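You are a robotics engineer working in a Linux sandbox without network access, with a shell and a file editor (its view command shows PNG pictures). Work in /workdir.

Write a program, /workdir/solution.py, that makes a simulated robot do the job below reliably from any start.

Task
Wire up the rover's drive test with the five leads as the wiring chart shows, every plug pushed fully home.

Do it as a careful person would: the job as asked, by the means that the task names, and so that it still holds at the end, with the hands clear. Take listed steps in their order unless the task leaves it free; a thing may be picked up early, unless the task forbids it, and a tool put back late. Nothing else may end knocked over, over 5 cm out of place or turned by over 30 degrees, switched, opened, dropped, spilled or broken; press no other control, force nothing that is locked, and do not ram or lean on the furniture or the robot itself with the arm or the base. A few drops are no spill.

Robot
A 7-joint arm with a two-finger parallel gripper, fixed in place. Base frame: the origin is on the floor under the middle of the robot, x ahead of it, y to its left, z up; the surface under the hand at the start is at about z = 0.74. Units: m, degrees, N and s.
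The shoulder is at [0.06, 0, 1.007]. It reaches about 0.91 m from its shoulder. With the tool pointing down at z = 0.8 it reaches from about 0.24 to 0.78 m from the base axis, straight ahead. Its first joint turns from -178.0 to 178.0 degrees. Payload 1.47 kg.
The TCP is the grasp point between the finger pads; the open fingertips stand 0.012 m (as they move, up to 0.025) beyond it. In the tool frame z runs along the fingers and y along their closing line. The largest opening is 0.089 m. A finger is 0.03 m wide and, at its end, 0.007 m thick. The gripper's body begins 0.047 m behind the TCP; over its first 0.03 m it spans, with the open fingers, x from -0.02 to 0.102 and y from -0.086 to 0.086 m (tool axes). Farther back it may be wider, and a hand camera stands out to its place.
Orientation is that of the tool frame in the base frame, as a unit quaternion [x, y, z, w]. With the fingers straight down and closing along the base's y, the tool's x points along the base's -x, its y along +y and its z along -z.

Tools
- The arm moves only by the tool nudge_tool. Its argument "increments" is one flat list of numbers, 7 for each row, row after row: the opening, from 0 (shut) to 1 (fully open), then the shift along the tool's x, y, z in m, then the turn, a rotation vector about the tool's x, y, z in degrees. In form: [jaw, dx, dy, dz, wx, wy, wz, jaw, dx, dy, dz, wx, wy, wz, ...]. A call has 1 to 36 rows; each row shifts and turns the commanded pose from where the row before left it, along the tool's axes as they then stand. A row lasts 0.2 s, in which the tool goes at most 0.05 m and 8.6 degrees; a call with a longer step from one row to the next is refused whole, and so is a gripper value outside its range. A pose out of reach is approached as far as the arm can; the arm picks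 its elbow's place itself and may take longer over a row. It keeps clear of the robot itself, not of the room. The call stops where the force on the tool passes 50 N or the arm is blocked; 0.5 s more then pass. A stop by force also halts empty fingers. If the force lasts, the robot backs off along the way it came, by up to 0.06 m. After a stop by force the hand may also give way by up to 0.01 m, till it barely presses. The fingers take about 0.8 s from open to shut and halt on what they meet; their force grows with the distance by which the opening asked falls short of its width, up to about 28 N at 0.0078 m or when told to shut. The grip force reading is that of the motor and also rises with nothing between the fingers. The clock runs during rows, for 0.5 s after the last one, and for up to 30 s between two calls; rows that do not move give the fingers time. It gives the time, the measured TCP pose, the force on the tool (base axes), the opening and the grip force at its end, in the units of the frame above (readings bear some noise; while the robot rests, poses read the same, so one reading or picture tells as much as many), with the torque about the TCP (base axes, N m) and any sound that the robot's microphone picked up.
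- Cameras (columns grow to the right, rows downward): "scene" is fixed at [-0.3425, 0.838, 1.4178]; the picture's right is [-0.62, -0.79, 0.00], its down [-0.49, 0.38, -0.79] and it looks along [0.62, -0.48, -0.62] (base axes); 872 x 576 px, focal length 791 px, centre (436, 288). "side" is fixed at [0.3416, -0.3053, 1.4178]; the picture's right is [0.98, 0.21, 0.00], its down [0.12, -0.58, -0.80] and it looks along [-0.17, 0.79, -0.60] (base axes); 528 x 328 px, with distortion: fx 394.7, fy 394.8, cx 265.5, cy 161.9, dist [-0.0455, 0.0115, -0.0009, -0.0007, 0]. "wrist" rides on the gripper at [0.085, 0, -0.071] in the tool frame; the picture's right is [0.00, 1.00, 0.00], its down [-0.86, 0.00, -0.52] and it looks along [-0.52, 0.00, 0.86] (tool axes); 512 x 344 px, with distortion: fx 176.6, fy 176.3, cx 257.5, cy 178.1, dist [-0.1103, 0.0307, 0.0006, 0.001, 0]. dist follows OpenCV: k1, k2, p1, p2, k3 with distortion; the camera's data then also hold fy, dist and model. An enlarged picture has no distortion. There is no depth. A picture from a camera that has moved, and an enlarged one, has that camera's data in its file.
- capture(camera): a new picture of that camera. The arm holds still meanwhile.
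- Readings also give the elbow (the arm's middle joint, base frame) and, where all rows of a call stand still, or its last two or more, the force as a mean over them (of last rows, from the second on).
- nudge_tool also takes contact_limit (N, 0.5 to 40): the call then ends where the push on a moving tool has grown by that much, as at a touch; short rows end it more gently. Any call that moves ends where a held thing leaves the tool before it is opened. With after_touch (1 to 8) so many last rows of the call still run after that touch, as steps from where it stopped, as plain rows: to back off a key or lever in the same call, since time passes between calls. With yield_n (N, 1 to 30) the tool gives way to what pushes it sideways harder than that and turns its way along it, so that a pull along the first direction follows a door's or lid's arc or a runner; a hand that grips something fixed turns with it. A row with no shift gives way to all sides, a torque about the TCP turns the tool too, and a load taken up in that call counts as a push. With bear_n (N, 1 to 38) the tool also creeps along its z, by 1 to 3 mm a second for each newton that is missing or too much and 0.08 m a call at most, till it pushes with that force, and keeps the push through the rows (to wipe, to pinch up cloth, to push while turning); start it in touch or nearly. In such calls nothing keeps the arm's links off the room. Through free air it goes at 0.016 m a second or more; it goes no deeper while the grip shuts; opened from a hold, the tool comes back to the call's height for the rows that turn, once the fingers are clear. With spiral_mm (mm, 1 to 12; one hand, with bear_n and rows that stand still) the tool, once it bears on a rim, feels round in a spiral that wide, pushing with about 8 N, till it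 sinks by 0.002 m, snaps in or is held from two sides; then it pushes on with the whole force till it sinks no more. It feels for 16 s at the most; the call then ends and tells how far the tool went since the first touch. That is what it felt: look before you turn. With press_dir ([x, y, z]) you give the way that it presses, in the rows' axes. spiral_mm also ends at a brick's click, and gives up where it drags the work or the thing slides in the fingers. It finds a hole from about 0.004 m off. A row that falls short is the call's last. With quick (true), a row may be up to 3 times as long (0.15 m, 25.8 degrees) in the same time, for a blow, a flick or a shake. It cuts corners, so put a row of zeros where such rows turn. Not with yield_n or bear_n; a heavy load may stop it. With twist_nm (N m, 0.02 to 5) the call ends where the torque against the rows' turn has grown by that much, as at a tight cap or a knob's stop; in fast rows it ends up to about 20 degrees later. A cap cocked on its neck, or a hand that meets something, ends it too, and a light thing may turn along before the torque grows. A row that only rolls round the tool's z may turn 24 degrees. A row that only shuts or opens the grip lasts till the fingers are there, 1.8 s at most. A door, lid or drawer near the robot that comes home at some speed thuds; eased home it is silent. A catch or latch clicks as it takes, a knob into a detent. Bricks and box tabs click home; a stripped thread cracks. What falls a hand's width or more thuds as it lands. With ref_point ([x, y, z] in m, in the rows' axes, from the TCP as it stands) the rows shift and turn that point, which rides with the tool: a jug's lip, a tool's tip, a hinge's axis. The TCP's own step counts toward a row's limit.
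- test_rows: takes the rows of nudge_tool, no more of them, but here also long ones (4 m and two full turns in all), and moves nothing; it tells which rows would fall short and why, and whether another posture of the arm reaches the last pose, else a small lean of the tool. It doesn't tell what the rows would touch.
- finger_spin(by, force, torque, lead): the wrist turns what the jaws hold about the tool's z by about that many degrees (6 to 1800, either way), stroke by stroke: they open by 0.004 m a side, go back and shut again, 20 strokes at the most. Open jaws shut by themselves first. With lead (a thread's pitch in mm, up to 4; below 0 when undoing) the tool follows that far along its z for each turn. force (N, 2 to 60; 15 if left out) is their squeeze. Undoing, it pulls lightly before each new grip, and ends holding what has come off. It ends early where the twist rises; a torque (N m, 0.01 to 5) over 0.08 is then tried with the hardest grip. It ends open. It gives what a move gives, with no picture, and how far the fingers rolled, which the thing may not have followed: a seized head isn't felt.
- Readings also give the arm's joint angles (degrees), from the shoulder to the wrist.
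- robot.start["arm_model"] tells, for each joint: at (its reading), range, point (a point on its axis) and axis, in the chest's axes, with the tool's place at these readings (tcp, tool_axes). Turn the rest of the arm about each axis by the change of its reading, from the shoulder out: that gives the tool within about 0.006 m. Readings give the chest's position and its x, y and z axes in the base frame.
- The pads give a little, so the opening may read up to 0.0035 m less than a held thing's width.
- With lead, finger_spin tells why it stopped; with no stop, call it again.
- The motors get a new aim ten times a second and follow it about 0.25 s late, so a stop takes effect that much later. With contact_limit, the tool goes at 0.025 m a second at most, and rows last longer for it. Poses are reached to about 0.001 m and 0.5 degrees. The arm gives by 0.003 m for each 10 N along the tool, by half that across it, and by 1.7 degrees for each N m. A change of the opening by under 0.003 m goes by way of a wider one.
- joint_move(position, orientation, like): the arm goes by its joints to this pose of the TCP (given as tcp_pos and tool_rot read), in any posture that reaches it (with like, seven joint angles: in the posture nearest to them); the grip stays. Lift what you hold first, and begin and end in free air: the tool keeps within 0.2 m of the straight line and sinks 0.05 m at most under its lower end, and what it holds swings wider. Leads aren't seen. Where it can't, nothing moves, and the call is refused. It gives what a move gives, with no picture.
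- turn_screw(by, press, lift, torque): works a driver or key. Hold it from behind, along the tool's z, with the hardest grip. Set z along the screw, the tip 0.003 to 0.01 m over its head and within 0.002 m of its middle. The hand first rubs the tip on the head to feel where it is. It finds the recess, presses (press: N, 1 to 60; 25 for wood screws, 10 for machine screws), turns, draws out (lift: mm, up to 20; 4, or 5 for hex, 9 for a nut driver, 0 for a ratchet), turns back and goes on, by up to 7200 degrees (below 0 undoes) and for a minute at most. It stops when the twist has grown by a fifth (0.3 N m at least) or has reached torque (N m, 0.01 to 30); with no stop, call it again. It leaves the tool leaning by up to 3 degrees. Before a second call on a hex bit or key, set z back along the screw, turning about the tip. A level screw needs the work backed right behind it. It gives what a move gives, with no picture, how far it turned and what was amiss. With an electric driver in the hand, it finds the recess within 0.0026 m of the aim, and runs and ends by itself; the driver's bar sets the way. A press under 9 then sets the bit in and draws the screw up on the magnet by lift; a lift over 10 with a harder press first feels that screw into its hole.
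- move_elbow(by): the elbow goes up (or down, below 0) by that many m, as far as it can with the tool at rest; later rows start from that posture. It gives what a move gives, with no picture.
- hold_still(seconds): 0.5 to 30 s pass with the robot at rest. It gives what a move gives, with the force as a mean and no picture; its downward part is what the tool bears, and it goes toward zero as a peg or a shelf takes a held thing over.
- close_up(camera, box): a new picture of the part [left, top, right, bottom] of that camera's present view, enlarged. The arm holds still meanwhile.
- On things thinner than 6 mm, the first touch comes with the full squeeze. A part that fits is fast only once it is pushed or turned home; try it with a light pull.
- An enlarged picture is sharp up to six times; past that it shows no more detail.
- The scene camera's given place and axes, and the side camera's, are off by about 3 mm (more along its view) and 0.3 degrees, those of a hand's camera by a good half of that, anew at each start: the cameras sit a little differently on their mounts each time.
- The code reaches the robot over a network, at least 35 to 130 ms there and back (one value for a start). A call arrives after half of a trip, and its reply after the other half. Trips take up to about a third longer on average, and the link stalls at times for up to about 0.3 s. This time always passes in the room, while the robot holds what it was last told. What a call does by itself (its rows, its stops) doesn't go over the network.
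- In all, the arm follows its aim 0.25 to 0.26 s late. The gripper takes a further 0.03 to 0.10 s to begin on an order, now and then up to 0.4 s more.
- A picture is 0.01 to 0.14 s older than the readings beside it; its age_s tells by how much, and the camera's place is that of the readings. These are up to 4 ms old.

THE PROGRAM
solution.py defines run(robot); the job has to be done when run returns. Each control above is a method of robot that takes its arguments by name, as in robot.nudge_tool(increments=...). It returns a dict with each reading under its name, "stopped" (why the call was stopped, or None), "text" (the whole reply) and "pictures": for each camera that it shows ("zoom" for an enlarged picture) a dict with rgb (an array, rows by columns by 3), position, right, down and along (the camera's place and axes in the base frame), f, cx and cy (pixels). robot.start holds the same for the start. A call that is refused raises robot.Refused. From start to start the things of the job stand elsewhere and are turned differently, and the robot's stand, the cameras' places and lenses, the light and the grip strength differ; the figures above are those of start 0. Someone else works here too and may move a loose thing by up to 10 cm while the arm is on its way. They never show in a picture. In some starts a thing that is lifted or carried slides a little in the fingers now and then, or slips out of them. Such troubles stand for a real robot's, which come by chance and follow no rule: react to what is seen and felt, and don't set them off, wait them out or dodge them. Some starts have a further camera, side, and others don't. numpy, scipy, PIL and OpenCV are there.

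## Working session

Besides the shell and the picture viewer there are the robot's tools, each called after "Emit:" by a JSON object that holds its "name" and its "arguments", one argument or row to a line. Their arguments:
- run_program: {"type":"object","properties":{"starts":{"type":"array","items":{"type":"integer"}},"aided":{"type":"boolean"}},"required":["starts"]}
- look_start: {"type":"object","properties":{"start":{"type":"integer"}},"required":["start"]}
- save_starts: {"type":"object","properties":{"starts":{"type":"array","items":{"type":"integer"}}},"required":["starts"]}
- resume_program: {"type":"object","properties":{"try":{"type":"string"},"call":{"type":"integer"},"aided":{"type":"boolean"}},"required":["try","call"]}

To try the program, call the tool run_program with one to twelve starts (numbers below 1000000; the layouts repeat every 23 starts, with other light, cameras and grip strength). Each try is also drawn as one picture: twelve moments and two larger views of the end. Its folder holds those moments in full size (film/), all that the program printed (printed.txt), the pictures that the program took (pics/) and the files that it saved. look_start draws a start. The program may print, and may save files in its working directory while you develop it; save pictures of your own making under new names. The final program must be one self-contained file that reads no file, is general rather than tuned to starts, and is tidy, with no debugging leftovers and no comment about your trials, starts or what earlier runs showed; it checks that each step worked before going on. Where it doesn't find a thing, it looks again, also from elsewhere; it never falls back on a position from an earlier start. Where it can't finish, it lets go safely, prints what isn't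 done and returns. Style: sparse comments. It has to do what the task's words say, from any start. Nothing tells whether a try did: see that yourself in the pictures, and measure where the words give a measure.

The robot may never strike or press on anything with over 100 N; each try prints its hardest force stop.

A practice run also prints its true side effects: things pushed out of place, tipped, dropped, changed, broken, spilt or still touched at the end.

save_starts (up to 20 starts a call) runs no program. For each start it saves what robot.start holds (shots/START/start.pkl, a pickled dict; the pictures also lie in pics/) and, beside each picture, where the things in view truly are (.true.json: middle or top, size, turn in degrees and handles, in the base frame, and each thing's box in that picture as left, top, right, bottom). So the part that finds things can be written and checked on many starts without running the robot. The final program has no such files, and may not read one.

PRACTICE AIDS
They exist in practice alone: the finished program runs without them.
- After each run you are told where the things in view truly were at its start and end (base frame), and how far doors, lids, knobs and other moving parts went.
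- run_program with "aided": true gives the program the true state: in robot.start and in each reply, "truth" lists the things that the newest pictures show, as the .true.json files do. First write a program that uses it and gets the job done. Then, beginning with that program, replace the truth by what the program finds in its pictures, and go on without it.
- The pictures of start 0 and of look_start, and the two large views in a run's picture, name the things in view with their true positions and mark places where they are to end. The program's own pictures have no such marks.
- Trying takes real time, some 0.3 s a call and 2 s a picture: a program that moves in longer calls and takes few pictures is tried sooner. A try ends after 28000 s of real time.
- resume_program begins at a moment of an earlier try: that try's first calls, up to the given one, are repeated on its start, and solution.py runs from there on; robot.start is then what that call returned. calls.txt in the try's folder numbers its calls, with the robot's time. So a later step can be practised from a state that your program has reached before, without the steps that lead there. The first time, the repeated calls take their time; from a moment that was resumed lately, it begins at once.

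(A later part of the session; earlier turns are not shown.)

```bash
cd /workdir && cat job.py dev.py lg.py pics.py t2.py t4.py
```

```text
class Setback(Exception):
    """A step did not work; the job goes on from a fresh look."""


class Job:
    def __init__(self, robot):
        self.robot, self.arm = robot, Arm(robot)
        self.side, self.held = -1, None
        self.seated, self.trouble = set(), {}

    def place(self, origin, angle):
        self.origin, self.angle, self.A = origin, angle, frame_axes(angle)

    def at(self, ahead, left, up):
        return self.origin + self.A @ [ahead, left, up]

    def local(self, p):
        return (p - self.origin) @ self.A

    def rise(self):
        arm = self.arm
        here = self.local(arm.p)
        if here[2] < 0.14:
            arm.go(self.at(*here[:2], 0.14), step=0.02)

    def stand(self, side, left=-0.06):
        """Brings the hand high over the leads, with the last joint on one side."""
        self.rise()
        p = self.at(-0.15, left, 0.22)
        for self.side in [self.side] * (side != self.side) + [side]:
            self.arm.fly(p, tool_axes(self.arm.easy_heading(p, self.angle, self.side)), self.side)

    def look(self, eye, lean, points, heading=None):
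        """A close-up of these points with the camera at eye."""
        arm = self.arm
        heading = self.angle if heading is None else heading
        for _ in range(2):
            heading = arm.easy_heading(eye - tool_axes(heading, lean) @ arm.mount[0], heading, self.side)
        R = tool_axes(heading, lean)
        arm.fly(eye - R @ arm.mount[0], R, self.side)
        return arm.close_up(points)

    def easy_side(self, p):
        return -1 if wrap(self.arm.bearing(p) - self.angle) > 0 else 1

    def survey(self):
        arm = self.arm
        self.place(*locate_row([View(self.robot.start["pictures"][c]) for c in ("scene", "wrist")])[1:])
        self.stand(-1, self.local(arm.kin.point[0])[1] + 0.12)
        view = arm.close_up([self.at(x, y, 0) for x in (-0.3, 0.05) for y in (-0.45, 0.4)])
        self.tint = bench_tint(view.rgb)
        self.place(*locate_row([view])[1:])
        seen = []
        for side, left, back, up, lean, half, turn in (
                (-1, 0.0, 0.15, 0.26, 0, 0.1, 0), (-1, 0.26, 0.17, 0.16, 18, 0.1, 0), (-1, 0.16, 0.16, 0.16, 15, 0.13, 0),
                (-1, 0.04, 0.16, 0.2, 10, 0.12, -25), (1, -0.39, 0.17, 0.16, 18, 0.1, 0), (1, -0.29, 0.16, 0.16, 15, 0.13, 0),
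                (1, -0.19, 0.16, 0.2, 10, 0.12, 25), (1, -0.08, 0.16, 0.16, 15, 0.13, 0)):
            if side != self.side:
                self.stand(side)
            points = [self.at(0, left + y, z) for z in (0, 0.06) for y in (-half, half)]
            view = self.look(self.at(-back, left, up), lean, points, self.angle + math.radians(turn))
            seen += find_plates(view, self.origin, self.angle)
        groups = group_plates(seen)
        if [g[0]["kind"] for g in groups] != [kind for _, kind in SOCKETS]:
            raise Setback("the sockets were not all found")
        origin, angle, lefts, arm.lens_error, _ = fit_row(groups, self.origin, self.angle)
        self.place(origin, angle)
        self.seats = [Plug(kind, self.at(-BODY[kind][0] / 2, left, SOCKET_HEIGHT), self.A) for (_, kind), left in zip(SOCKETS, lefts)]

    def spot(self, view, ahead, left, kinds=BODY):
        return spot_plugs(view, self.tint, self.origin, self.angle, ahead, left, kinds, [self.seats[s] for s in self.seated])

    def overview(self):
        """The loose plugs, by the socket that each is meant for."""
        found = []
        for middle, strips in ((-0.06, (0.21, -0.06, -0.33)), (0.15, (0.3, 0.05)), (-0.27, (-0.17, -0.42))):
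            self.stand(self.side if middle == -0.06 else self.easy_side(self.at(-0.15, middle, 0)), middle)
            for left in strips:
                view = self.arm.close_up([self.at(x, left + y, 0) for x in (-0.25, 0.0) for y in (-0.17, 0.17)])
                found += self.spot(view, (-0.33, 0.0), (left - 0.25, left + 0.25))
            loose = self.assign(distinct(found))
            if len(loose) + len(self.seated) == 10 and min(plug.score for plug in loose.values()) > 0.62:
                break
        return loose

    def assign(self, found):
        loose = {}
        for kind in BODY:
            sockets = [s for pair in CHART for s in pair if SOCKETS[s][1] == kind and s not in self.seated]
            plugs = [plug for plug in found if plug.kind == kind][:len(sockets)]
            plugs.sort(key=lambda plug: -self.local(plug.p)[1])
            if len(plugs) == len(sockets):
                loose.update(zip(sockets, plugs))
        return loose

    def tool_for(self, plug, held):
        """The tool's pose that brings the held plug to the pose of this one."""
        R = plug.R @ held.R.T
        return plug.p - R @ held.p, R

    def posture_for(self, plug, socket):
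        """The least lean, and the side of the last joint, with which the arm reaches both the plug and its socket."""
        for lean in (8, 12, 16, 20, 24, 28):
            grips = [Grip(plug, lean), Grip(self.seats[socket], lean)]
            turns = [wrap(self.arm.bearing(g.p) - g.plug.heading) for g in grips]
            first = -1 if sum(turns) > 0 else 1
            for side in (first, -first):
                if all(self.arm.reaches(g.p, g.R, side) for g in grips):
                    return lean, side
        raise Setback("no posture reaches both plug and socket")

    def inspect(self, plug, lean):
        """Measures a plug from three places and returns the best hold on it, with the hand just over that."""
        arm = self.arm
        heading = self.angle + np.clip(wrap(plug.heading - self.angle), -0.4, 0.4)
        eye = plug.p + UP * 0.205 - frame_axes(heading)[:, 0] * 0.205 * math.tan(math.radians(lean - 4))
        box = plug.p + SIGNS * [0.04, 0.04, 0.005]
        views = [self.look(eye, lean, box, heading)]
        ahead, left, _ = self.local(plug.p)
        near = self.spot(views[0], (ahead - 0.05, ahead + 0.05), (left - 0.05, left + 0.05), [plug.kind])
        near = [p for p in near if np.linalg.norm(p.p - plug.p) < 0.025]
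        if not near:
            raise Setback("the plug is not where it was seen")
        inward = np.sign(self.local(arm.kin.point[0])[1] - left)
        views.append(self.look(eye + self.A @ [-0.02, 0.1 * inward, -0.02], lean, box, heading))
        plug = self.measure(near[0], views)
        grip = Grip(plug, lean)
        arm.run(arm.rows([(grip.p + UP * 0.1, grip.R), (grip.p + UP * 0.05, grip.R)], 0.02, jaw=grip.gap / OPENING))
        views.append(arm.close_up(plug.world(SIGNS * [0.035, 0.035, 0.01])))
        plug = self.measure(plug, views)
        return best_grip(plug, lean, views, self.tint, lambda points: self.local(points)[:, 0] > -0.002)

    def measure(self, plug, views):
        plug = fit_plug(plug, views, self.tint, on_bench)
        if plug.score < 0.55:
            raise Setback("the plug's outline does not fit")
        return plug

    def hand_view(self):
        return self.arm.close_up(self.arm.p + self.held.world(SIGNS * [0.032, 0.015, 0.01]) @ self.arm.R.T)

    def take(self, grip):
        arm, plug = self.arm, grip.plug
        arm.go(grip.p + UP * 0.016, grip.R, step=0.006, jaw=grip.gap / OPENING, contact_limit=8)
        arm.settle(grip.p + UP * 0.016, grip.R, contact_limit=8)
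        arm.go(grip.p, grip.R, step=0.002, contact_limit=5)
        if arm.p[2] > grip.p[2] + 0.004:
            raise Setback("the fingers met something on the way down")
        arm.grip(0)
        along = unit(plug.R[:, 0] @ arm.R * [1, 0, 1])
        self.held = Plug(plug.kind, (plug.p - arm.p) @ arm.R * [1, 0, 1], np.column_stack([along, [0, 1, 0], np.cross(along, [0, 1, 0])]))
        self.taken_at = Plug(plug.kind, plug.p, frame_axes(plug.heading))
        self.first_view = self.hand_view()
        if abs(arm.last["finger_gap"] - 2 * plug.half[1]) > 0.0018:
            self.let_go()
            raise Setback("the fingers did not close on the plug's sides")

    def let_go(self):
        arm = self.arm
        arm.grip(max(arm.last["finger_gap"], 0.013) + 0.008)
        self.held = None
        arm.go(arm.p + UP * 0.03 + arm.R[:, 0] * 0.004, step=0.008)

    def tip_pose(self, socket, depth, up=0.0):
        seat = self.seats[socket]
        return self.tool_for(Plug(seat.kind, seat.world([depth - TIP[seat.kind][0], 0, up]), seat.R), self.held)

    def shortfall(self, socket):
        """How far the held plug still is from its seat, along the socket."""
        return (self.seats[socket].p - self.arm.p - self.arm.R @ self.held.p) @ self.A[:, 0]

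    def carry(self, socket):
        arm = self.arm
        p, R = self.tip_pose(socket, -0.015, 0.028)
        arm.run(arm.rows([(np.r_[arm.p[:2], p[2]], arm.R)], 0.008) )
        arm.go(p, R, step=0.015)
        arm.go(*self.tip_pose(socket, -0.015), step=0.005, contact_limit=8)
        self.hand_view()
        if arm.last["finger_gap"] < 0.008:
            self.held = None
            raise Setback("the plug slipped out")

    def insert(self, socket):
        arm, ahead = self.arm, self.A[:, 0]
        length = TIP[SOCKETS[socket][1]][0]
        arm.settle(*self.tip_pose(socket, -0.004), contact_limit=8)
        self.hand_view()
        rest = np.array(arm.last["contact_force"])
        arm.go(arm.p + ahead * 0.009, step=0.0008, contact_limit=7)
        if self.shortfall(socket) > length - 0.002:
            arm.go(arm.p - ahead * 0.015, step=0.003)
            raise Setback("the tip did not enter")
        arm.go(arm.p + ahead * (self.shortfall(socket) + 0.012), step=0.001, contact_limit=16)
        short = self.shortfall(socket)
        for _ in range(3):
            push = (rest - arm.force()) @ ahead
            if push < 3:
                break
            arm.go(arm.p - ahead * push / 3000, step=0.002)
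        self.let_go()

    def seated_gap(self, socket):
        seat = self.seats[socket]
        self.rise()
        view = self.look(seat.world([-0.035, 0, 0.19]), 12, seat.world(SIGNS * 0.025))

        def in_socket(plug):
            return np.r_[((plug.p - seat.p) @ seat.R)[1:] / 0.0003, Rot.from_matrix(seat.R.T @ plug.R).as_rotvec(degrees=True)]

        plug = fit_plug(seat, [view], self.tint, in_socket)
        return plug

    def plug_in(self, plug, socket):
        lean, side = self.posture_for(plug, socket)
        if side != self.side:
            self.stand(side)
        self.take(self.inspect(plug, lean))
        self.carry(socket)
        self.insert(socket)
        fit = self.seated_gap(socket)
        if fit.score > 0.5 and abs((fit.p - self.seats[socket].p) @ self.A[:, 0]) < 0.0015:
            self.seated.add(socket)
        else:
            raise Setback("the plug is not home")

    def set_down(self):
        arm = self.arm
        p, R = self.tool_for(self.taken_at, self.held)
        arm.go(np.r_[arm.p[:2], p[2] + 0.055], step=0.008)
        arm.go(p + UP * 0.055, R, step=0.015)
        arm.go(p + UP * 0.015, R, step=0.008, contact_limit=6)
        arm.go(p, R, step=0.0015, contact_limit=3)
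        self.let_go()

    def work(self):
        self.survey()
        for _ in range(16):
            if len(self.seated) == 10:
                break
            loose = self.overview()
            if not loose:
                break
            socket = best_order(loose, self.seats, self.trouble)[0]
            try:
                self.plug_in(loose[socket], socket)
            except Setback as why:
                print(f"{SOCKETS[socket][0]}: {why}")
                self.trouble[socket] = self.trouble.get(socket, 0) + 1.5
                if self.held:
                    self.set_down()
        self.stand(self.side)


def run(robot):
    Job(robot).work()


import pickle, traceback
np.set_printoptions(suppress=True, linewidth=220, precision=1)
LOG = {"views": []}
NAMES = {"motor": "yellow motor plug", "power": "red power plug", "data": "white data plug", "net": "blue network plug"}


class Proxy:
    def __init__(self, robot):
        self._r, self.start, self.Refused, self.n, self.truth, self.heard, self.verbose = robot, robot.start, robot.Refused, 0, None, [], False

    def __getattr__(self, name):
        f = getattr(self._r, name)
        def call(**k):
            try:
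                r = f(**k)
            except self.Refused as e:
                print("    refused", name, str(e)[:100]); raise
            self.n += 1
            if r.get("truth") is not None: self.truth = r["truth"]
            if r.get("heard"): self.heard.append(r["heard"])
            if r.get("stopped") or r.get("heard"): print("    #%d" % self.n, name, str(r.get("stopped"))[:90], r.get("heard"), r.get("contact_force"))
            return r
        return call


def true_plug(j, kind, p):
    t = j.robot.truth
    if not t: return None
    t = t["things"] if isinstance(t, dict) else t
    c = [x for x in t if x["name"] == NAMES[kind]]
    return min(c, key=lambda x: np.linalg.norm(x["centre"] - p)) if c else None


def versus(j, plug):
    t = true_plug(j, plug.kind, plug.p)
    if t is None: return ""
    mid = plug.world([(TIP[plug.kind][0] - 0.010) / 2, 0, 0])
    return "true-est %s yaw %.0f tilt %s z %s" % ((t["centre"] - mid) @ frame_axes(plug.heading) * 1000, (t.get("yaw", 0) + 90 - math.degrees(plug.heading) + 90) % 180 - 90, t.get("tilt"), t.get("foot_top_z"))


def hook(name, after):
    old = getattr(Job, name)
    def new(self, *a, **k):
        r = old(self, *a, **k)
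        after(self, r, *a)
        return r
    setattr(Job, name, new)


def desc(j, p):
    return "%s %s y%.0f p%.0f r%.0f s%.2f" % (p.kind, j.local(p.p) * 1000, math.degrees(wrap(p.heading - j.angle)), *np.degrees(np.arcsin(p.R[2, :2])), p.score)


def now(j):
    return Plug(j.held.kind, j.arm.p + j.arm.R @ j.held.p, j.arm.R @ j.held.R)


def on_hand(j, v):
    LOG["views"][-1]["held"] = (j.held.kind, j.held.p, j.held.R); LOG["views"][-1]["truth"] = true_plug(j, j.held.kind, now(j).p)
    print("   hand #%d" % j.robot.n, "gap %.1f" % (j.arm.last["finger_gap"] * 1000), "F", j.arm.last["contact_force"] @ j.A, "q", j.arm.q[[2, 3, 6]], versus(j, now(j)))


hook("survey", lambda j, r: (LOG.update(origin=j.origin, angle=j.angle, tint=j.tint, seats=[s.p for s in j.seats]), print("survey", j.origin * 1000, math.degrees(j.angle), j.arm.lens_error * 1000)))
hook("overview", lambda j, r: print("#%d t%.0f over" % (j.robot.n, j.arm.last["clock"]), " ".join("%d:(%.0f,%.0f,%.0f,%.2f)" % (s, *j.local(p.p)[:2] * 1000, math.degrees(wrap(p.heading - j.angle)), p.score) for s, p in r.items())))
hook("posture_for", lambda j, r, plug, s: print(" ->", s, SOCKETS[s][0], "lean, side", r))
hook("inspect", lambda j, g, *a: print("   grip #%d" % j.robot.n, desc(j, g.plug), "crowd", g.crowding, "gap %.1f" % (g.gap * 1000), "off", (g.p - Grip(g.plug, a[1]).p) @ frame_axes(g.plug.heading) * 1000, versus(j, g.plug)))
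hook("hand_view", on_hand)
hook("shortfall", lambda j, r, s: print("   short #%d" % j.robot.n, (now(j).p - j.seats[s].p) @ j.A * 1000, "F", j.arm.last["contact_force"] @ j.A))
hook("seated_gap", lambda j, f, s: print("   seat #%d" % j.robot.n, (f.p - j.seats[s].p) @ j.A * 1000, "s%.2f" % f.score, versus(j, j.seats[s])))
_close = Arm.close_up


def close_up(self, points):
    v = _close(self, points)
    LOG["views"].append(dict({k: x for k, x in vars(v).items() if k != "rgb"}, n=self.robot.n, truth_all=self.robot.truth))
    return v


Arm.close_up = close_up
_run = run


def run(robot):
    try:
        _run(Proxy(robot))
    except Exception:
        traceback.print_exc(file=__import__("sys").stdout)
    pickle.dump(LOG, open("log.pkl", "wb"))

from lib import *
import pickle,glob,os,sys
from mont import mont
np.set_printoptions(suppress=True,linewidth=200,precision=1)
NAMES = {"motor": "yellow motor plug", "power": "red power plug", "data": "white data plug", "net": "blue network plug"}
def load(tag):
    d=sorted(glob.glob('/workdir/runs/*'+tag))[-1]
    L=pickle.load(open(d+'/log.pkl','rb'))
    fs=sorted(glob.glob(d+'/pics/*_zoom.png'),key=lambda f:int(os.path.basename(f).split('_')[0]))
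    V={}
    for f,p in zip(fs,L['views']):
        v=View.__new__(View); v.__dict__.update(p); v.rgb=cv2.imread(f)[...,::-1].copy(); V[p['n']]=v
    j=Job.__new__(Job); j.place(L['origin'],L['angle']); j.tint=L['tint']; j.seats=[Plug(k,p,j.A) for (_,k),p in zip(SOCKETS,L['seats'])]; j.seated=set(); j.trouble={}
    return j,V
def true_plugs(v):
    t=v.truth_all; t=t['things'] if isinstance(t,dict) else t; out=[]
    for k,n in NAMES.items():
        for x in t:
            if x['name']==n: out.append(Plug(k,x['centre'],frame_axes(math.radians(x.get('yaw',0)+90))))
    return out
def flatten(j,views,res=0.001,z=0.01):
    out=None
    for v in views:
        img,seen=rectify(v,j.origin+UP*z,-j.A[:,1],-j.A[:,0],np.arange(-0.38,0.5,res),np.arange(-0.02,0.27,res))
        if out is None: out=np.zeros_like(img)
        out[seen]=img[seen]
    return out[...,::-1].copy()
import sys,glob,cv2,os
from mont import mont
d=glob.glob('runs/*'+sys.argv[1])[-1] if not os.path.isdir(sys.argv[1]) else sys.argv[1]
d=sorted(glob.glob('runs/*'+sys.argv[1]))[-1]
fs=sorted(glob.glob(d+'/pics/*_zoom.png'),key=lambda f:int(os.path.basename(f).split('_')[0]))
import pickle
L=pickle.load(open(d+'/log.pkl','rb'))['views']
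assert len(L)==len(fs),(len(L),len(fs))
ims=[]
for spec in sys.argv[2].split(','):
    a,b=(spec.split('-')*2)[:2] if '-' not in spec else spec.split('-')
    for f,v in zip(fs,L):
        if int(a)<=v['n']<=int(b):
            i=cv2.imread(f)[::-1,::-1].copy(); cv2.putText(i,str(v['n']),(5,25),0,.8,(0,0,255),2); ims.append(i)
mont(ims,int(sys.argv[3]) if len(sys.argv)>3 else 4,'v/a.png',float(sys.argv[4]) if len(sys.argv)>4 else .75)
from lg import *
import json,time
LEFTS=np.array([293,202,154,72,26,-20,-66,-146,-192,-238,-322,-412])*.001
ORI={6:(.4855,.4195),2:(.4504,.5264)}
def setup(s):
    d=pickle.load(open(f'shots/{s}/start.pkl','rb'))
    sc,o,a=locate_row([View(d['pictures'][c]) for c in ('scene','wrist')])
    j=Job.__new__(Job); j.place(o,math.radians(45))
    T={}
    for f in glob.glob(f'shots/{s}/pics/*.true.json'):
        for x in json.load(open(f))['things']: T[x['name'],tuple(x['centre'])]=x
    v=View.__new__(View); v.truth_all=list(T.values())
    return j.origin,[(p.kind,p.p,p.R) for p in true_plugs(v)]
if not os.path.exists('lay.pkl'): pickle.dump([setup(s) for s in range(23)],open('lay.pkl','wb'))
for s,(o,P) in enumerate(pickle.load(open('lay.pkl','rb'))):
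    j=Job.__new__(Job); j.place(o,math.radians(45)); j.seated=set()
    j.seats=[Plug(k,j.at(-.014,l,.032),j.A) for (_,k),l in zip(SOCKETS,LEFTS)]
    loose=j.assign([Plug(*p) for p in P])
    if len(loose)<10: print(s,'missing'); continue
    leads={p:Lead([loose[x] for x in p],[False,False],False) for p in CHART}
    def awkward(plug,socket):
        t=[math.degrees(wrap(math.atan2(p.p[1],p.p[0]-.06)-p.heading)) for p in (plug,j.seats[socket])]
        yaw=abs(wrap(plug.heading-j.angle)); ahead=j.local(plug.p)[0]
        return 0.6*ramp(min(-min(t),max(t)),10,25)+0.3*ramp(yaw,0.7,1.6)+3*ramp(ahead+0.025+0.04*math.sin(min(yaw,1.57)),-0.01,0.005)
    def spots(plug,other):
        a,l,_=j.local(plug.p)
        S=[Plug(plug.kind,j.at(x,l+y,.0065),j.A) for x in (-.06,-.095,-.13,-.17) for y in np.arange(-.12,.121,.03)]
        return [p for p in S if 0.06<np.linalg.norm(p.p-other.p)<0.22]
    t=time.time(); log=[]
    c0=Planner(leads,j.seats,awkward,{}); c0=c0.order(c0.stages)[0]
    while not all(all(l.seated) for l in leads.values()) and len(log)<14:
        cost,sock,pose=Planner(leads,j.seats,awkward,{}).next_move(spots)
        pair=[p for p in CHART if sock in p][0]; end=pair.index(sock)
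        h=sum(l.hinders(leads[pair].plugs[end],[0,1] if p!=pair else [1-end]) for p,l in leads.items())
        log.append(f"{sock}{'' if pose is None else 'P'}"+(f"({h:.1f})" if h>.15 else ''))
        leads[pair]=leads[pair].moved(end,pose or j.seats[sock],pose is None)
    print(s,'%.2f'%c0,' '.join(log),'%.1fs'%(time.time()-t))
from lg import *
import time
for tag in ('011_start6','011_start2'):
    j,V=load(tag); H=[v for v in V.values() if hasattr(v,'held')]
    print([round(slip(a,b,Plug(*a.held))*1000,1) for a,b in zip(H,H[1:]) if np.allclose(a.held[1],b.held[1])])
ims=[]
def show(j,plug,views):
    t=time.time(); C=clutter(plug,views,j.tint); t=time.time()-t
    hard=np.zeros((0,3)); g=best_grip(plug,8,C,hard)
    im=np.full((400,400,3),255,np.uint8); F=frame_axes(plug.heading)
    def px(P): l=(P-plug.p)@F; return np.column_stack([200-l[:,1]*3500,220-l[:,0]*3500])
    for q,z in sorted(zip(map(tuple,px(C)),C[:,2]-TABLE),key=lambda t:t[1]): cv2.circle(im,(int(q[0]),int(q[1])),2,[int(c) for c in cv2.applyColorMap(np.uint8([[z/0.044*255]]),cv2.COLORMAP_JET)[0,0]],-1)
    for part in plug.parts(): cv2.polylines(im,[cv2.convexHull(px(part).astype(np.int32))],True,(0,0,0),1)
    def foot(g,gap,shift,col):
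        for s in (-1,1): cv2.polylines(im,[px(g.p+shift+np.array([[x,s*(gap/2+y),FINGER_REACH] for x,y in ((-.015,0),(.015,0),(.015,.007),(-.015,.007))])@g.R.T).astype(np.int32)],True,col,1)
    if g:
        foot(g,g.gap,0,(0,128,0))
        if g.sweep: foot(g.sweep[0],0,g.sweep[1],(255,0,255))
    cv2.putText(im,'%d %.1fs %s'%(len(C),t,None if g is None else 'z%.1f'%((g.p[2]-Grip(plug,8).p[2])*1000)),(5,20),0,.6,(0,0,0),1)
    return im
if __name__=='__main__':
  j,V=load('011_start2')
  for ns in ((473,476,479),(516,519,522),(83,86,89),(386,389,392)):
    ks=sorted(V); i=ks.index(ns[2]); views=[V[k] for k in ks[i-2:i+1]]
    c=views[2].c+views[2].R[:,2]*0.16
    p=min([p for p in true_plugs(views[0]) if p.p[2]<.76],key=lambda p:np.linalg.norm(views[2].project(p.p)-[256,173]))
    p=fit_plug(p,views,j.tint,on_bench)
    ims+=[views[0].rgb[::-1,::-1,::-1],views[2].rgb[::-1,::-1,::-1],show(j,p,views)]
  mont(ims,3,'v/a.png',.8)
```

```bash
cd /workdir; ls runs; cat runs/011_start6/printed.txt | head -120
```

```text
003_start0
004_start0
005_start9
006_start0
006_start13
006_start16
006_start22
007_start0
007_start20
007_start23
008_start6
009_start6
010_start6
011_start2
011_start6
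survey [485.5 419.5 740. ] 45.036115398907015 [ 1.6  0.7 -4.1  2.8  2.1 -0. ]
#35 t43 over 0:(-59,286,11,0.81) 3:(-51,197,11,0.82) 6:(-91,-311,27,0.81) 10:(-53,-393,27,0.79) 1:(-45,149,3,0.80) 4:(-47,59,3,0.80) 5:(-101,-13,-5,0.84) 8:(-115,-101,-5,0.83) 9:(-63,-155,-5,0.79) 11:(-68,-246,-5,0.78)
 -> 0 LEFT motor lean, side (8, -1)
   grip #46 motor [-59.7 285.4   6.4] y5 p-1 r1 s1.00 crowd 0 gap 27.2 off [0. 0. 0.] true-est [ 0.4 -0.4 -0.4] yaw -1 tilt 90 z [0.74, 0.753]
   hand #55 gap 17.3 F [ 0.1 -0.4  0.9] q [   1.9  103.6 -152.2] true-est [-0.1  0.4  0.6] yaw 1 tilt 90 z [0.74, 0.753]
   hand #60 gap 17.3 F [ 0.2  0.4 -0.4] q [  -0.2   97.6 -147.1] true-est [0.1 0.4 0.5] yaw -0 tilt 91 z [0.766, 0.78]
   hand #66 gap 17.3 F [ 0.1  0.6 -0.2] q [   0.    95.  -147.9] true-est [-0.7  0.   0.7] yaw -0 tilt 91 z [0.766, 0.78]
   short #67 [-7.3 -0.3 -0.3] F [-5.  -1.1  0.8]
   short #67 [-7.3 -0.3 -0.3] F [-5.  -1.1  0.8]
    #68 nudge_tool stopped in row 16: the force on the tool changed by as much as was asked; the commanded po snap [-1.5, -1.4, -1.1]
   short #68 [ 0.3  0.1 -0.3] F [-2.1  0.1 -1.1]
   seat #75 [-0.   0.1  0. ] s1.00 true-est [0.  0.1 0. ] yaw -0 tilt 90 z [0.765, 0.779]
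#80 t104 over 3:(-49,195,3,0.83) 6:(-91,-311,27,0.80) 10:(-53,-393,27,0.80) 1:(-44,150,3,0.81) 4:(-47,59,3,0.80) 5:(-287,51,-101,0.66) 8:(-101,-13,-5,0.84) 9:(-63,-156,-5,0.68) 11:(-68,-245,-5,0.77)
 -> 4 CONTROLLER POWER lean, side (8, -1)
   grip #89 power [-47.3  58.7   7. ] y-1 p0 r1 s1.00 crowd 0 gap 23.3 off [0. 0. 0.] true-est [-0.1 -0.7 -1. ] yaw 0 tilt 90 z [0.74, 0.753]
   hand #95 gap 12.9 F [-0.8  0.8 -0.4] q [   6.7  118.9 -167.1] true-est [-0.1  0.3  0. ] yaw -0 tilt 90 z [0.74, 0.753]
   hand #100 gap 12.7 F [-0.1 -0.2 -0.5] q [  11.4  117.2 -171.3] true-est [ 0.6 -0.  -0.4] yaw -0 tilt 90 z [0.765, 0.778]
   hand #103 gap 12.7 F [1.2 0.1 0.6] q [  11.1  114.7 -170.8] true-est [-0.  -0.3 -0.2] yaw -0 tilt 90 z [0.765, 0.778]
   short #104 [-6.5 -0.3  0.3] F [-5.5  0.4  2.8]
   short #104 [-6.5 -0.3  0.3] F [-5.5  0.4  2.8]
    #105 nudge_tool stopped in row 15: the force on the tool changed by as much as was asked; the commanded po snap [-1.7, -0.9, 0.1]
   short #105 [-0.4 -0.   0.8] F [-1.8  0.6  0.1]
   seat #114 [ 0.1 -0.   0. ] s1.00 true-est [-0.2 -0.2  0. ] yaw -0 tilt 90 z [0.765, 0.779]
#119 t154 over 3:(-50,195,3,0.83) 6:(-91,-311,27,0.81) 10:(-54,-392,27,0.80) 1:(-44,148,11,0.81) 5:(-286,50,-101,0.63) 8:(-102,-13,-5,0.84) 9:(-63,-155,-5,0.71) 11:(-68,-245,-5,0.76)
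 -> 3 CONTROLLER A lean, side (8, -1)
   grip #128 motor [-50.9 195.8   6.3] y3 p-1 r0 s1.00 crowd 0 gap 27.0 off [0. 0. 0.] true-est [ 0.1  0.1 -0.3] yaw 0 tilt 90 z [0.74, 0.753]
   hand #137 gap 16.7 F [-0.1 -0.1  1.2] q [   5.4  111.1 -155.6] true-est [ 0.7 -0.   0.7] yaw 0 tilt 90 z [0.74, 0.753]
   hand #142 gap 16.7 F [ 1.3 -1.  -0.2] q [   2.6  116.3 -170. ] true-est [0.3 0.1 0.3] yaw -0 tilt 91 z [0.766, 0.78]
   hand #145 gap 16.7 F [ 0.2 -0.4 -0.1] q [   2.7  113.9 -170.1] true-est [ 0.6 -0.1 -0. ] yaw -0 tilt 91 z [0.766, 0.779]
   short #146 [-7.4  0.  -0.7] F [-4.1  1.1  0.9]
   short #146 [-7.4  0.  -0.7] F [-4.1  1.1  0.9]
    #147 nudge_tool stopped in row 14: the force on the tool changed by as much as was asked; the commanded po snap [-2.2, -1.5, 0.0]
   short #147 [-0.1  0.1 -0.4] F [-2.6  0.5  0. ]
   seat #154 [-0.   0.3  0. ] s1.00 true-est [-0.1  0.5  0. ] yaw -0 tilt 90 z [0.765, 0.779]
#159 t204 over 6:(-91,-311,27,0.80) 10:(-54,-393,27,0.79) 1:(-44,148,11,0.81) 5:(-287,51,-101,0.66) 8:(-101,-13,-5,0.84) 9:(-63,-156,-5,0.68) 11:(-68,-245,-5,0.77)
 -> 1 BATTERY OUT lean, side (8, -1)
   grip #168 power [-44.3 147.2   7.1] y8 p0 r-1 s1.00 crowd 0 gap 23.2 off [0. 0. 0.] true-est [-0.2 -0.1 -1.1] yaw -0 tilt 90 z [0.74, 0.753]
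   hand #177 gap 12.5 F [-0.6  0.4  0.6] q [   7.2  114.4 -166.2] true-est [-0.2  0.  -0.1] yaw -0 tilt 90 z [0.74, 0.753]
   hand #182 gap 12.5 F [-0.5 -0.8 -0.3] q [   5.6  108.1 -152.4] true-est [ 0.  -0.4 -0.2] yaw 0 tilt 90 z [0.765, 0.778]
   hand #185 gap 12.5 F [ 0.8  0.1 -0.2] q [   5.8  104.9 -153.4] true-est [-0.8  0.  -0.7] yaw -0 tilt 89 z [0.764, 0.778]
    #186 nudge_tool stopped in row 9: the force on the tool changed by as much as was asked; the commanded pos None [0.2, -1.3, 0.1]
   short #186 [-9.3 -0.3  0.6] F [-0.8 -1.1  0.1]
BATTERY OUT: the tip did not enter
#199 t254 over 6:(-91,-311,27,0.80) 10:(-54,-392,27,0.80) 1:(-43,147,11,0.81) 5:(-287,52,-101,0.65) 8:(-102,-13,-5,0.84) 9:(-63,-156,-5,0.72) 11:(-68,-245,-5,0.76)
 -> 10 RIGHT motor lean, side (8, 1)
   grip #210 motor [ -53.3 -394.6    6.6] y24 p-1 r-1 s1.00 crowd 0 gap 27.3 off [0. 0. 0.] true-est [ 0.   0.1 -0.6] yaw -0 tilt 90 z [0.74, 0.753]
   hand #219 gap 17.1 F [-0.4 -0.1  1. ] q [  0.8  75.6 112.7] true-est [ 0.   0.3 -0.6] yaw -0 tilt 90 z [0.74, 0.753]
   hand #224 gap 17.2 F [1.1 0.1 0. ] q [ -4.6  91.6 140.9] true-est [ 0.4 -0.  -0.1] yaw -0 tilt 92 z [0.765, 0.779]
   hand #227 gap 17.2 F [ 0.1 -0.2 -0.5] q [ -4.9  87.7 142.2] true-est [-0.4  0.  -0.4] yaw -0 tilt 91 z [0.765, 0.779]
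   short #228 [-7.   0.1 -0.1] F [-3.   0.4  0.6]
   short #228 [-7.   0.1 -0.1] F [-3.   0.4  0.6]
    #229 nudge_tool stopped in row 16: the force on the tool changed by as much as was asked; the commanded po snap [-0.7, -2.2, 0.9]
   short #229 [-0.1 -0.1  0.1] F [-2.1 -1.1  0.9]
   seat #236 [-0.3  0.1 -0. ] s1.00 true-est [-0.4  0.1  0. ] yaw -0 tilt 91 z [0.765, 0.779]
#241 t313 over 6:(-60,-296,-21,0.84) 1:(-43,147,11,0.80) 5:(-100,-13,-5,0.84) 8:(-114,-101,-5,0.83) 9:(-63,-155,-5,0.80) 11:(-68,-246,-5,0.78)
 -> 5 CONTROLLER DATA lean, side (8, -1)
   grip #252 data [-104.   -12.9    6.7] y-9 p-1 r-1 s1.00 crowd 0 gap 27.3 off [0. 0. 0.] true-est [ 0.4  0.2 -0.8] yaw 1 tilt 90 z [0.74, 0.753]
   hand #260 gap 16.9 F [-0.8  0.2  0.6] q [   1.7  131.5 -169.9] true-est [-0.2  0.1  0.2] yaw -0 tilt 90 z [0.74, 0.753]
   hand #265 gap 16.9 F [ 0.5  0.1 -0.8] q [  22.6  116.8 -169.9] true-est [ 0.1 -0.3 -0.9] yaw -0 tilt 91 z [0.765, 0.778]
   hand #268 gap 16.9 F [ 0.6  0.1 -0.6] q [  22.4  114.  -169.8] true-est [-0.1 -0.3 -0.6] yaw -0 tilt 91 z [0.764, 0.778]
   short #269 [-6.6  0.1 -0.1] F [-6.  -0.1  2.4]
   short #269 [-6.6  0.1 -0.1] F [-6.  -0.1  2.4]
    #270 nudge_tool stopped in row 14: the force on the tool changed by as much as was asked; the commanded po snap [-2.4, -2.9, 1.2]
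   short #270 [-0.2 -0.1  0.1] F [-3.7 -0.4  1.2]
   seat #279 [-0.2  0.3  0. ] s0.91 true-est [-0.4 -0.2  0. ] yaw -0 tilt 91 z [0.765, 0.779]
#284 t371 over 6:(-61,-296,-21,0.84) 1:(-43,147,11,0.81) 8:(-287,52,-101,0.66) 9:(-63,-156,-5,0.68) 11:(-68,-245,-5,0.77)
 -> 8 COMPUTER DATA 2 lean, side (8, -1)
COMPUTER DATA 2: the plug is not where it was seen
#292 t379 over 6:(-61,-296,-21,0.84) 1:(-43,147,11,0.81) 8:(-286,51,-101,0.65) 9:(-63,-156,-5,0.69) 11:(-68,-245,-5,0.77)
 -> 11 SCANNER NET lean, side (8, 1)
   grip #303 net [ -69.3 -244.6    7.1] y-3 p-1 r1 s1.00 crowd 0 gap 26.2 off [0. 0. 0.] true-est [ 0.4  0.1 -1.1] yaw 0 tilt 90 z [0.74, 0.753]
   hand #312 gap 15.8 F [-0.1 -0.4  0.8] q [ -0.9 109.7 152.2] true-est [ 0.3 -0.1 -0.1] yaw 0 tilt 90 z [0.74, 0.753]
   hand #317 gap 15.8 F [ 0.7  0.6 -0.6] q [ -2.3  72.9 136.2] true-est [ 0.   0.4 -0.3] yaw -0 tilt 90 z [0.765, 0.778]
   hand #320 gap 15.8 F [ 0.6  0.5 -0.1] q [ -2.4  70.1 137. ] true-est [-0.   0.5 -1. ] yaw -0 tilt 91 z [0.764, 0.778]
   short #321 [-9.9 -0.2  0.3] F [-3.3  1.1  0.5]
   short #321 [-9.9 -0.2  0.3] F [-3.3  1.1  0.5]
    #322 nudge_tool stopped in row 18: the force on the tool changed by as much as was asked; the commanded po snap [-1.9, -1.3, 0.2]
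   short #322 [-0.2 -0.3  0.5] F [-2.3  0.4  0.2]
    refused joint_move it found no way there; nothing moved
   seat #331 [0.1 0.1 0. ] s1.00 true-est [-0.5 -0.4  0. ] yaw -0 tilt 91 z [0.765, 0.779]
#336 t443 over 6:(-60,-297,-21,0.84) 1:(-44,146,11,0.80) 8:(-112,-105,-21,0.86) 9:(-61,-171,51,0.77)
 -> 9 COMPUTER NET lean, side (8, 1)
   grip #345 net [ -62.1 -170.1    7.4] y54 p-1 r-1 s1.00 crowd 0 gap 26.2 off [0. 0. 0.] true-est [ 0.1 -0.2 -1.3] yaw 0 tilt 90 z [0.74, 0.753]
   hand #354 gap 15.8 F [ 0.3 -0.3  0.7] q [  3.1 108.6  99.2] true-est [-0.9 -0.3 -0.3] yaw -1 tilt 90 z [0.74, 0.753]
   hand #359 gap 15.8 F [ 0.1 -0.8  0.4] q [ -9.2 103.7 145.9] true-est [-0.4 -0.4 -0.6] yaw 0 tilt 91 z [0.765, 0.778]
   hand #365 gap 15.8 F [ 0.6 -0.2 -0.9] q [ -9.1 101.3 145.9] true-est [-0.1 -0.6 -0.8] yaw -0 tilt 91 z [0.764, 0.778]
   short #366 [-9.9 -0.1  0.5] F [-2.2  0.1  0.7]
   short #366 [-9.9 -0.1  0.5] F [-2.2  0.1  0.7]
    #367 nudge_tool stopped in row 19: the force on the tool changed by as much as was asked; the commanded po snap [-1.2, -1.0, -0.4]
   short #367 [ 0.1 -0.5  0.9] F [-1.6  0.1 -0.4]
   seat #376 [ 0.  -0.1  0. ] s1.00 true-est [-0.4 -0.6  0. ] yaw -0 tilt 91 z [0.765, 0.779]
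#381 t499 over 6:(-60,-296,-21,0.85) 1:(-44,146,11,0.81) 8:(-113,-105,-21,0.86)
 -> 6 CONTROLLER B lean, side (8, 1)
   grip #390 motor [ -59.8 -295.4    6.5] y-20 p-1 r-2 s1.00 crowd 0 gap 24.5 off [0.  1.4 0. ] true-est [-0.5 -0.3 -0.5] yaw -0 tilt 90 z [0.74, 0.753]
   hand #399 gap 17.3 F [-0.4  0.7  0.6] q [ -3.3 101.5 166.8] true-est [0.3 0.4 0.5] yaw 0 tilt 90 z [0.74, 0.753]
   hand #404 gap 17.0 F [-0.3 -0.3 -1.2] q [ -0.3 116.2 170.8] true-est [ 0.3 -0.5 -0.1] yaw 0 tilt 91 z [0.765, 0.779]
   hand #410 gap 17.0 F [ 0.4 -0.3 -0.5] q [ -0.1 113.7 170.6] true-est [ 0.4 -0.   0.1] yaw 0 tilt 91 z [0.765, 0.779]
   short #411 [-7.1 -0.4 -0.6] F [-4.5  0.1  1. ]
   short #411 [-7.1 -0.4 -0.6] F [-4.5  0.1  1. ]
    #412 nudge_tool stopped in row 16: the force on the tool changed by as much as was asked; the commanded po snap [-0.1, -0.9, 0.0]
   short #412 [-0.3 -0.4 -0.2] F [-0.7 -0.6  0. ]
   seat #421 [-0.3 -0.2  0. ] s1.00 true-est [-0.2 -0.1  0. ] yaw -0 tilt 91 z [0.765, 0.779]
#426 t556 over 1:(-43,147,11,0.80) 8:(-114,-104,-21,0.88)
 -> 1 BATTERY OUT lean, side (8, -1)
   grip #437 power [-43.5 147.5   7.5] y10 p-0 r-0 s1.00 crowd 0 gap 23.0 off [0. 0. 0.] true-est [ 0.4 -0.5 -1.5] yaw -0 tilt 90 z [0.74, 0.753]
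   hand #443 gap 12.7 F [1.  0.6 0.3] q [  11.6  113.7 -166. ] true-est [-0.2 -0.1 -0.5] yaw -0 tilt 90 z [0.74, 0.753]
   hand #448 gap 12.7 F [ 0.1 -0.3 -0.2] q [  11.6  108.5 -149.3] true-est [-0.4 -0.3 -1.3] yaw -0 tilt 90 z [0.764, 0.777]
   hand #452 gap 12.7 F [-0.8  0.1 -0.1] q [  11.5  105.6 -149.3] true-est [ 0.2 -0.1 -1.2] yaw 0 tilt 90 z [0.765, 0.778]
   short #453 [-7.5 -0.   0.6] F [-3.1  0.   1.1]
   short #453 [-7.5 -0.   0.6] F [-3.1  0.   1.1]
    #454 nudge_tool stopped in row 15: the force on the tool changed by as much as was asked; the commanded po snap [0.2, -0.8, -0.4]
   short #454 [-0.  -0.   0.8] F [-0.4 -0.7 -0.4]
   seat #461 [0.1 0.  0. ] s1.00 true-est [-0.8 -0.1  0. ] yaw -0 tilt 90 z [0.765, 0.779]
#466 t610 over 8:(-286,50,-101,0.63)
 -> 8 COMPUTER DATA 2 lean, side (8, -1)
COMPUTER DATA 2: the plug is not where it was seen
#474 t618 over 8:(-287,50,-101,0.66)
 -> 8 COMPUTER DATA 2 lean, side (8, -1)
COMPUTER DATA 2: the plug is not where it was seen
#482 t627 over 8:(-286,51,-101,0.64)
```

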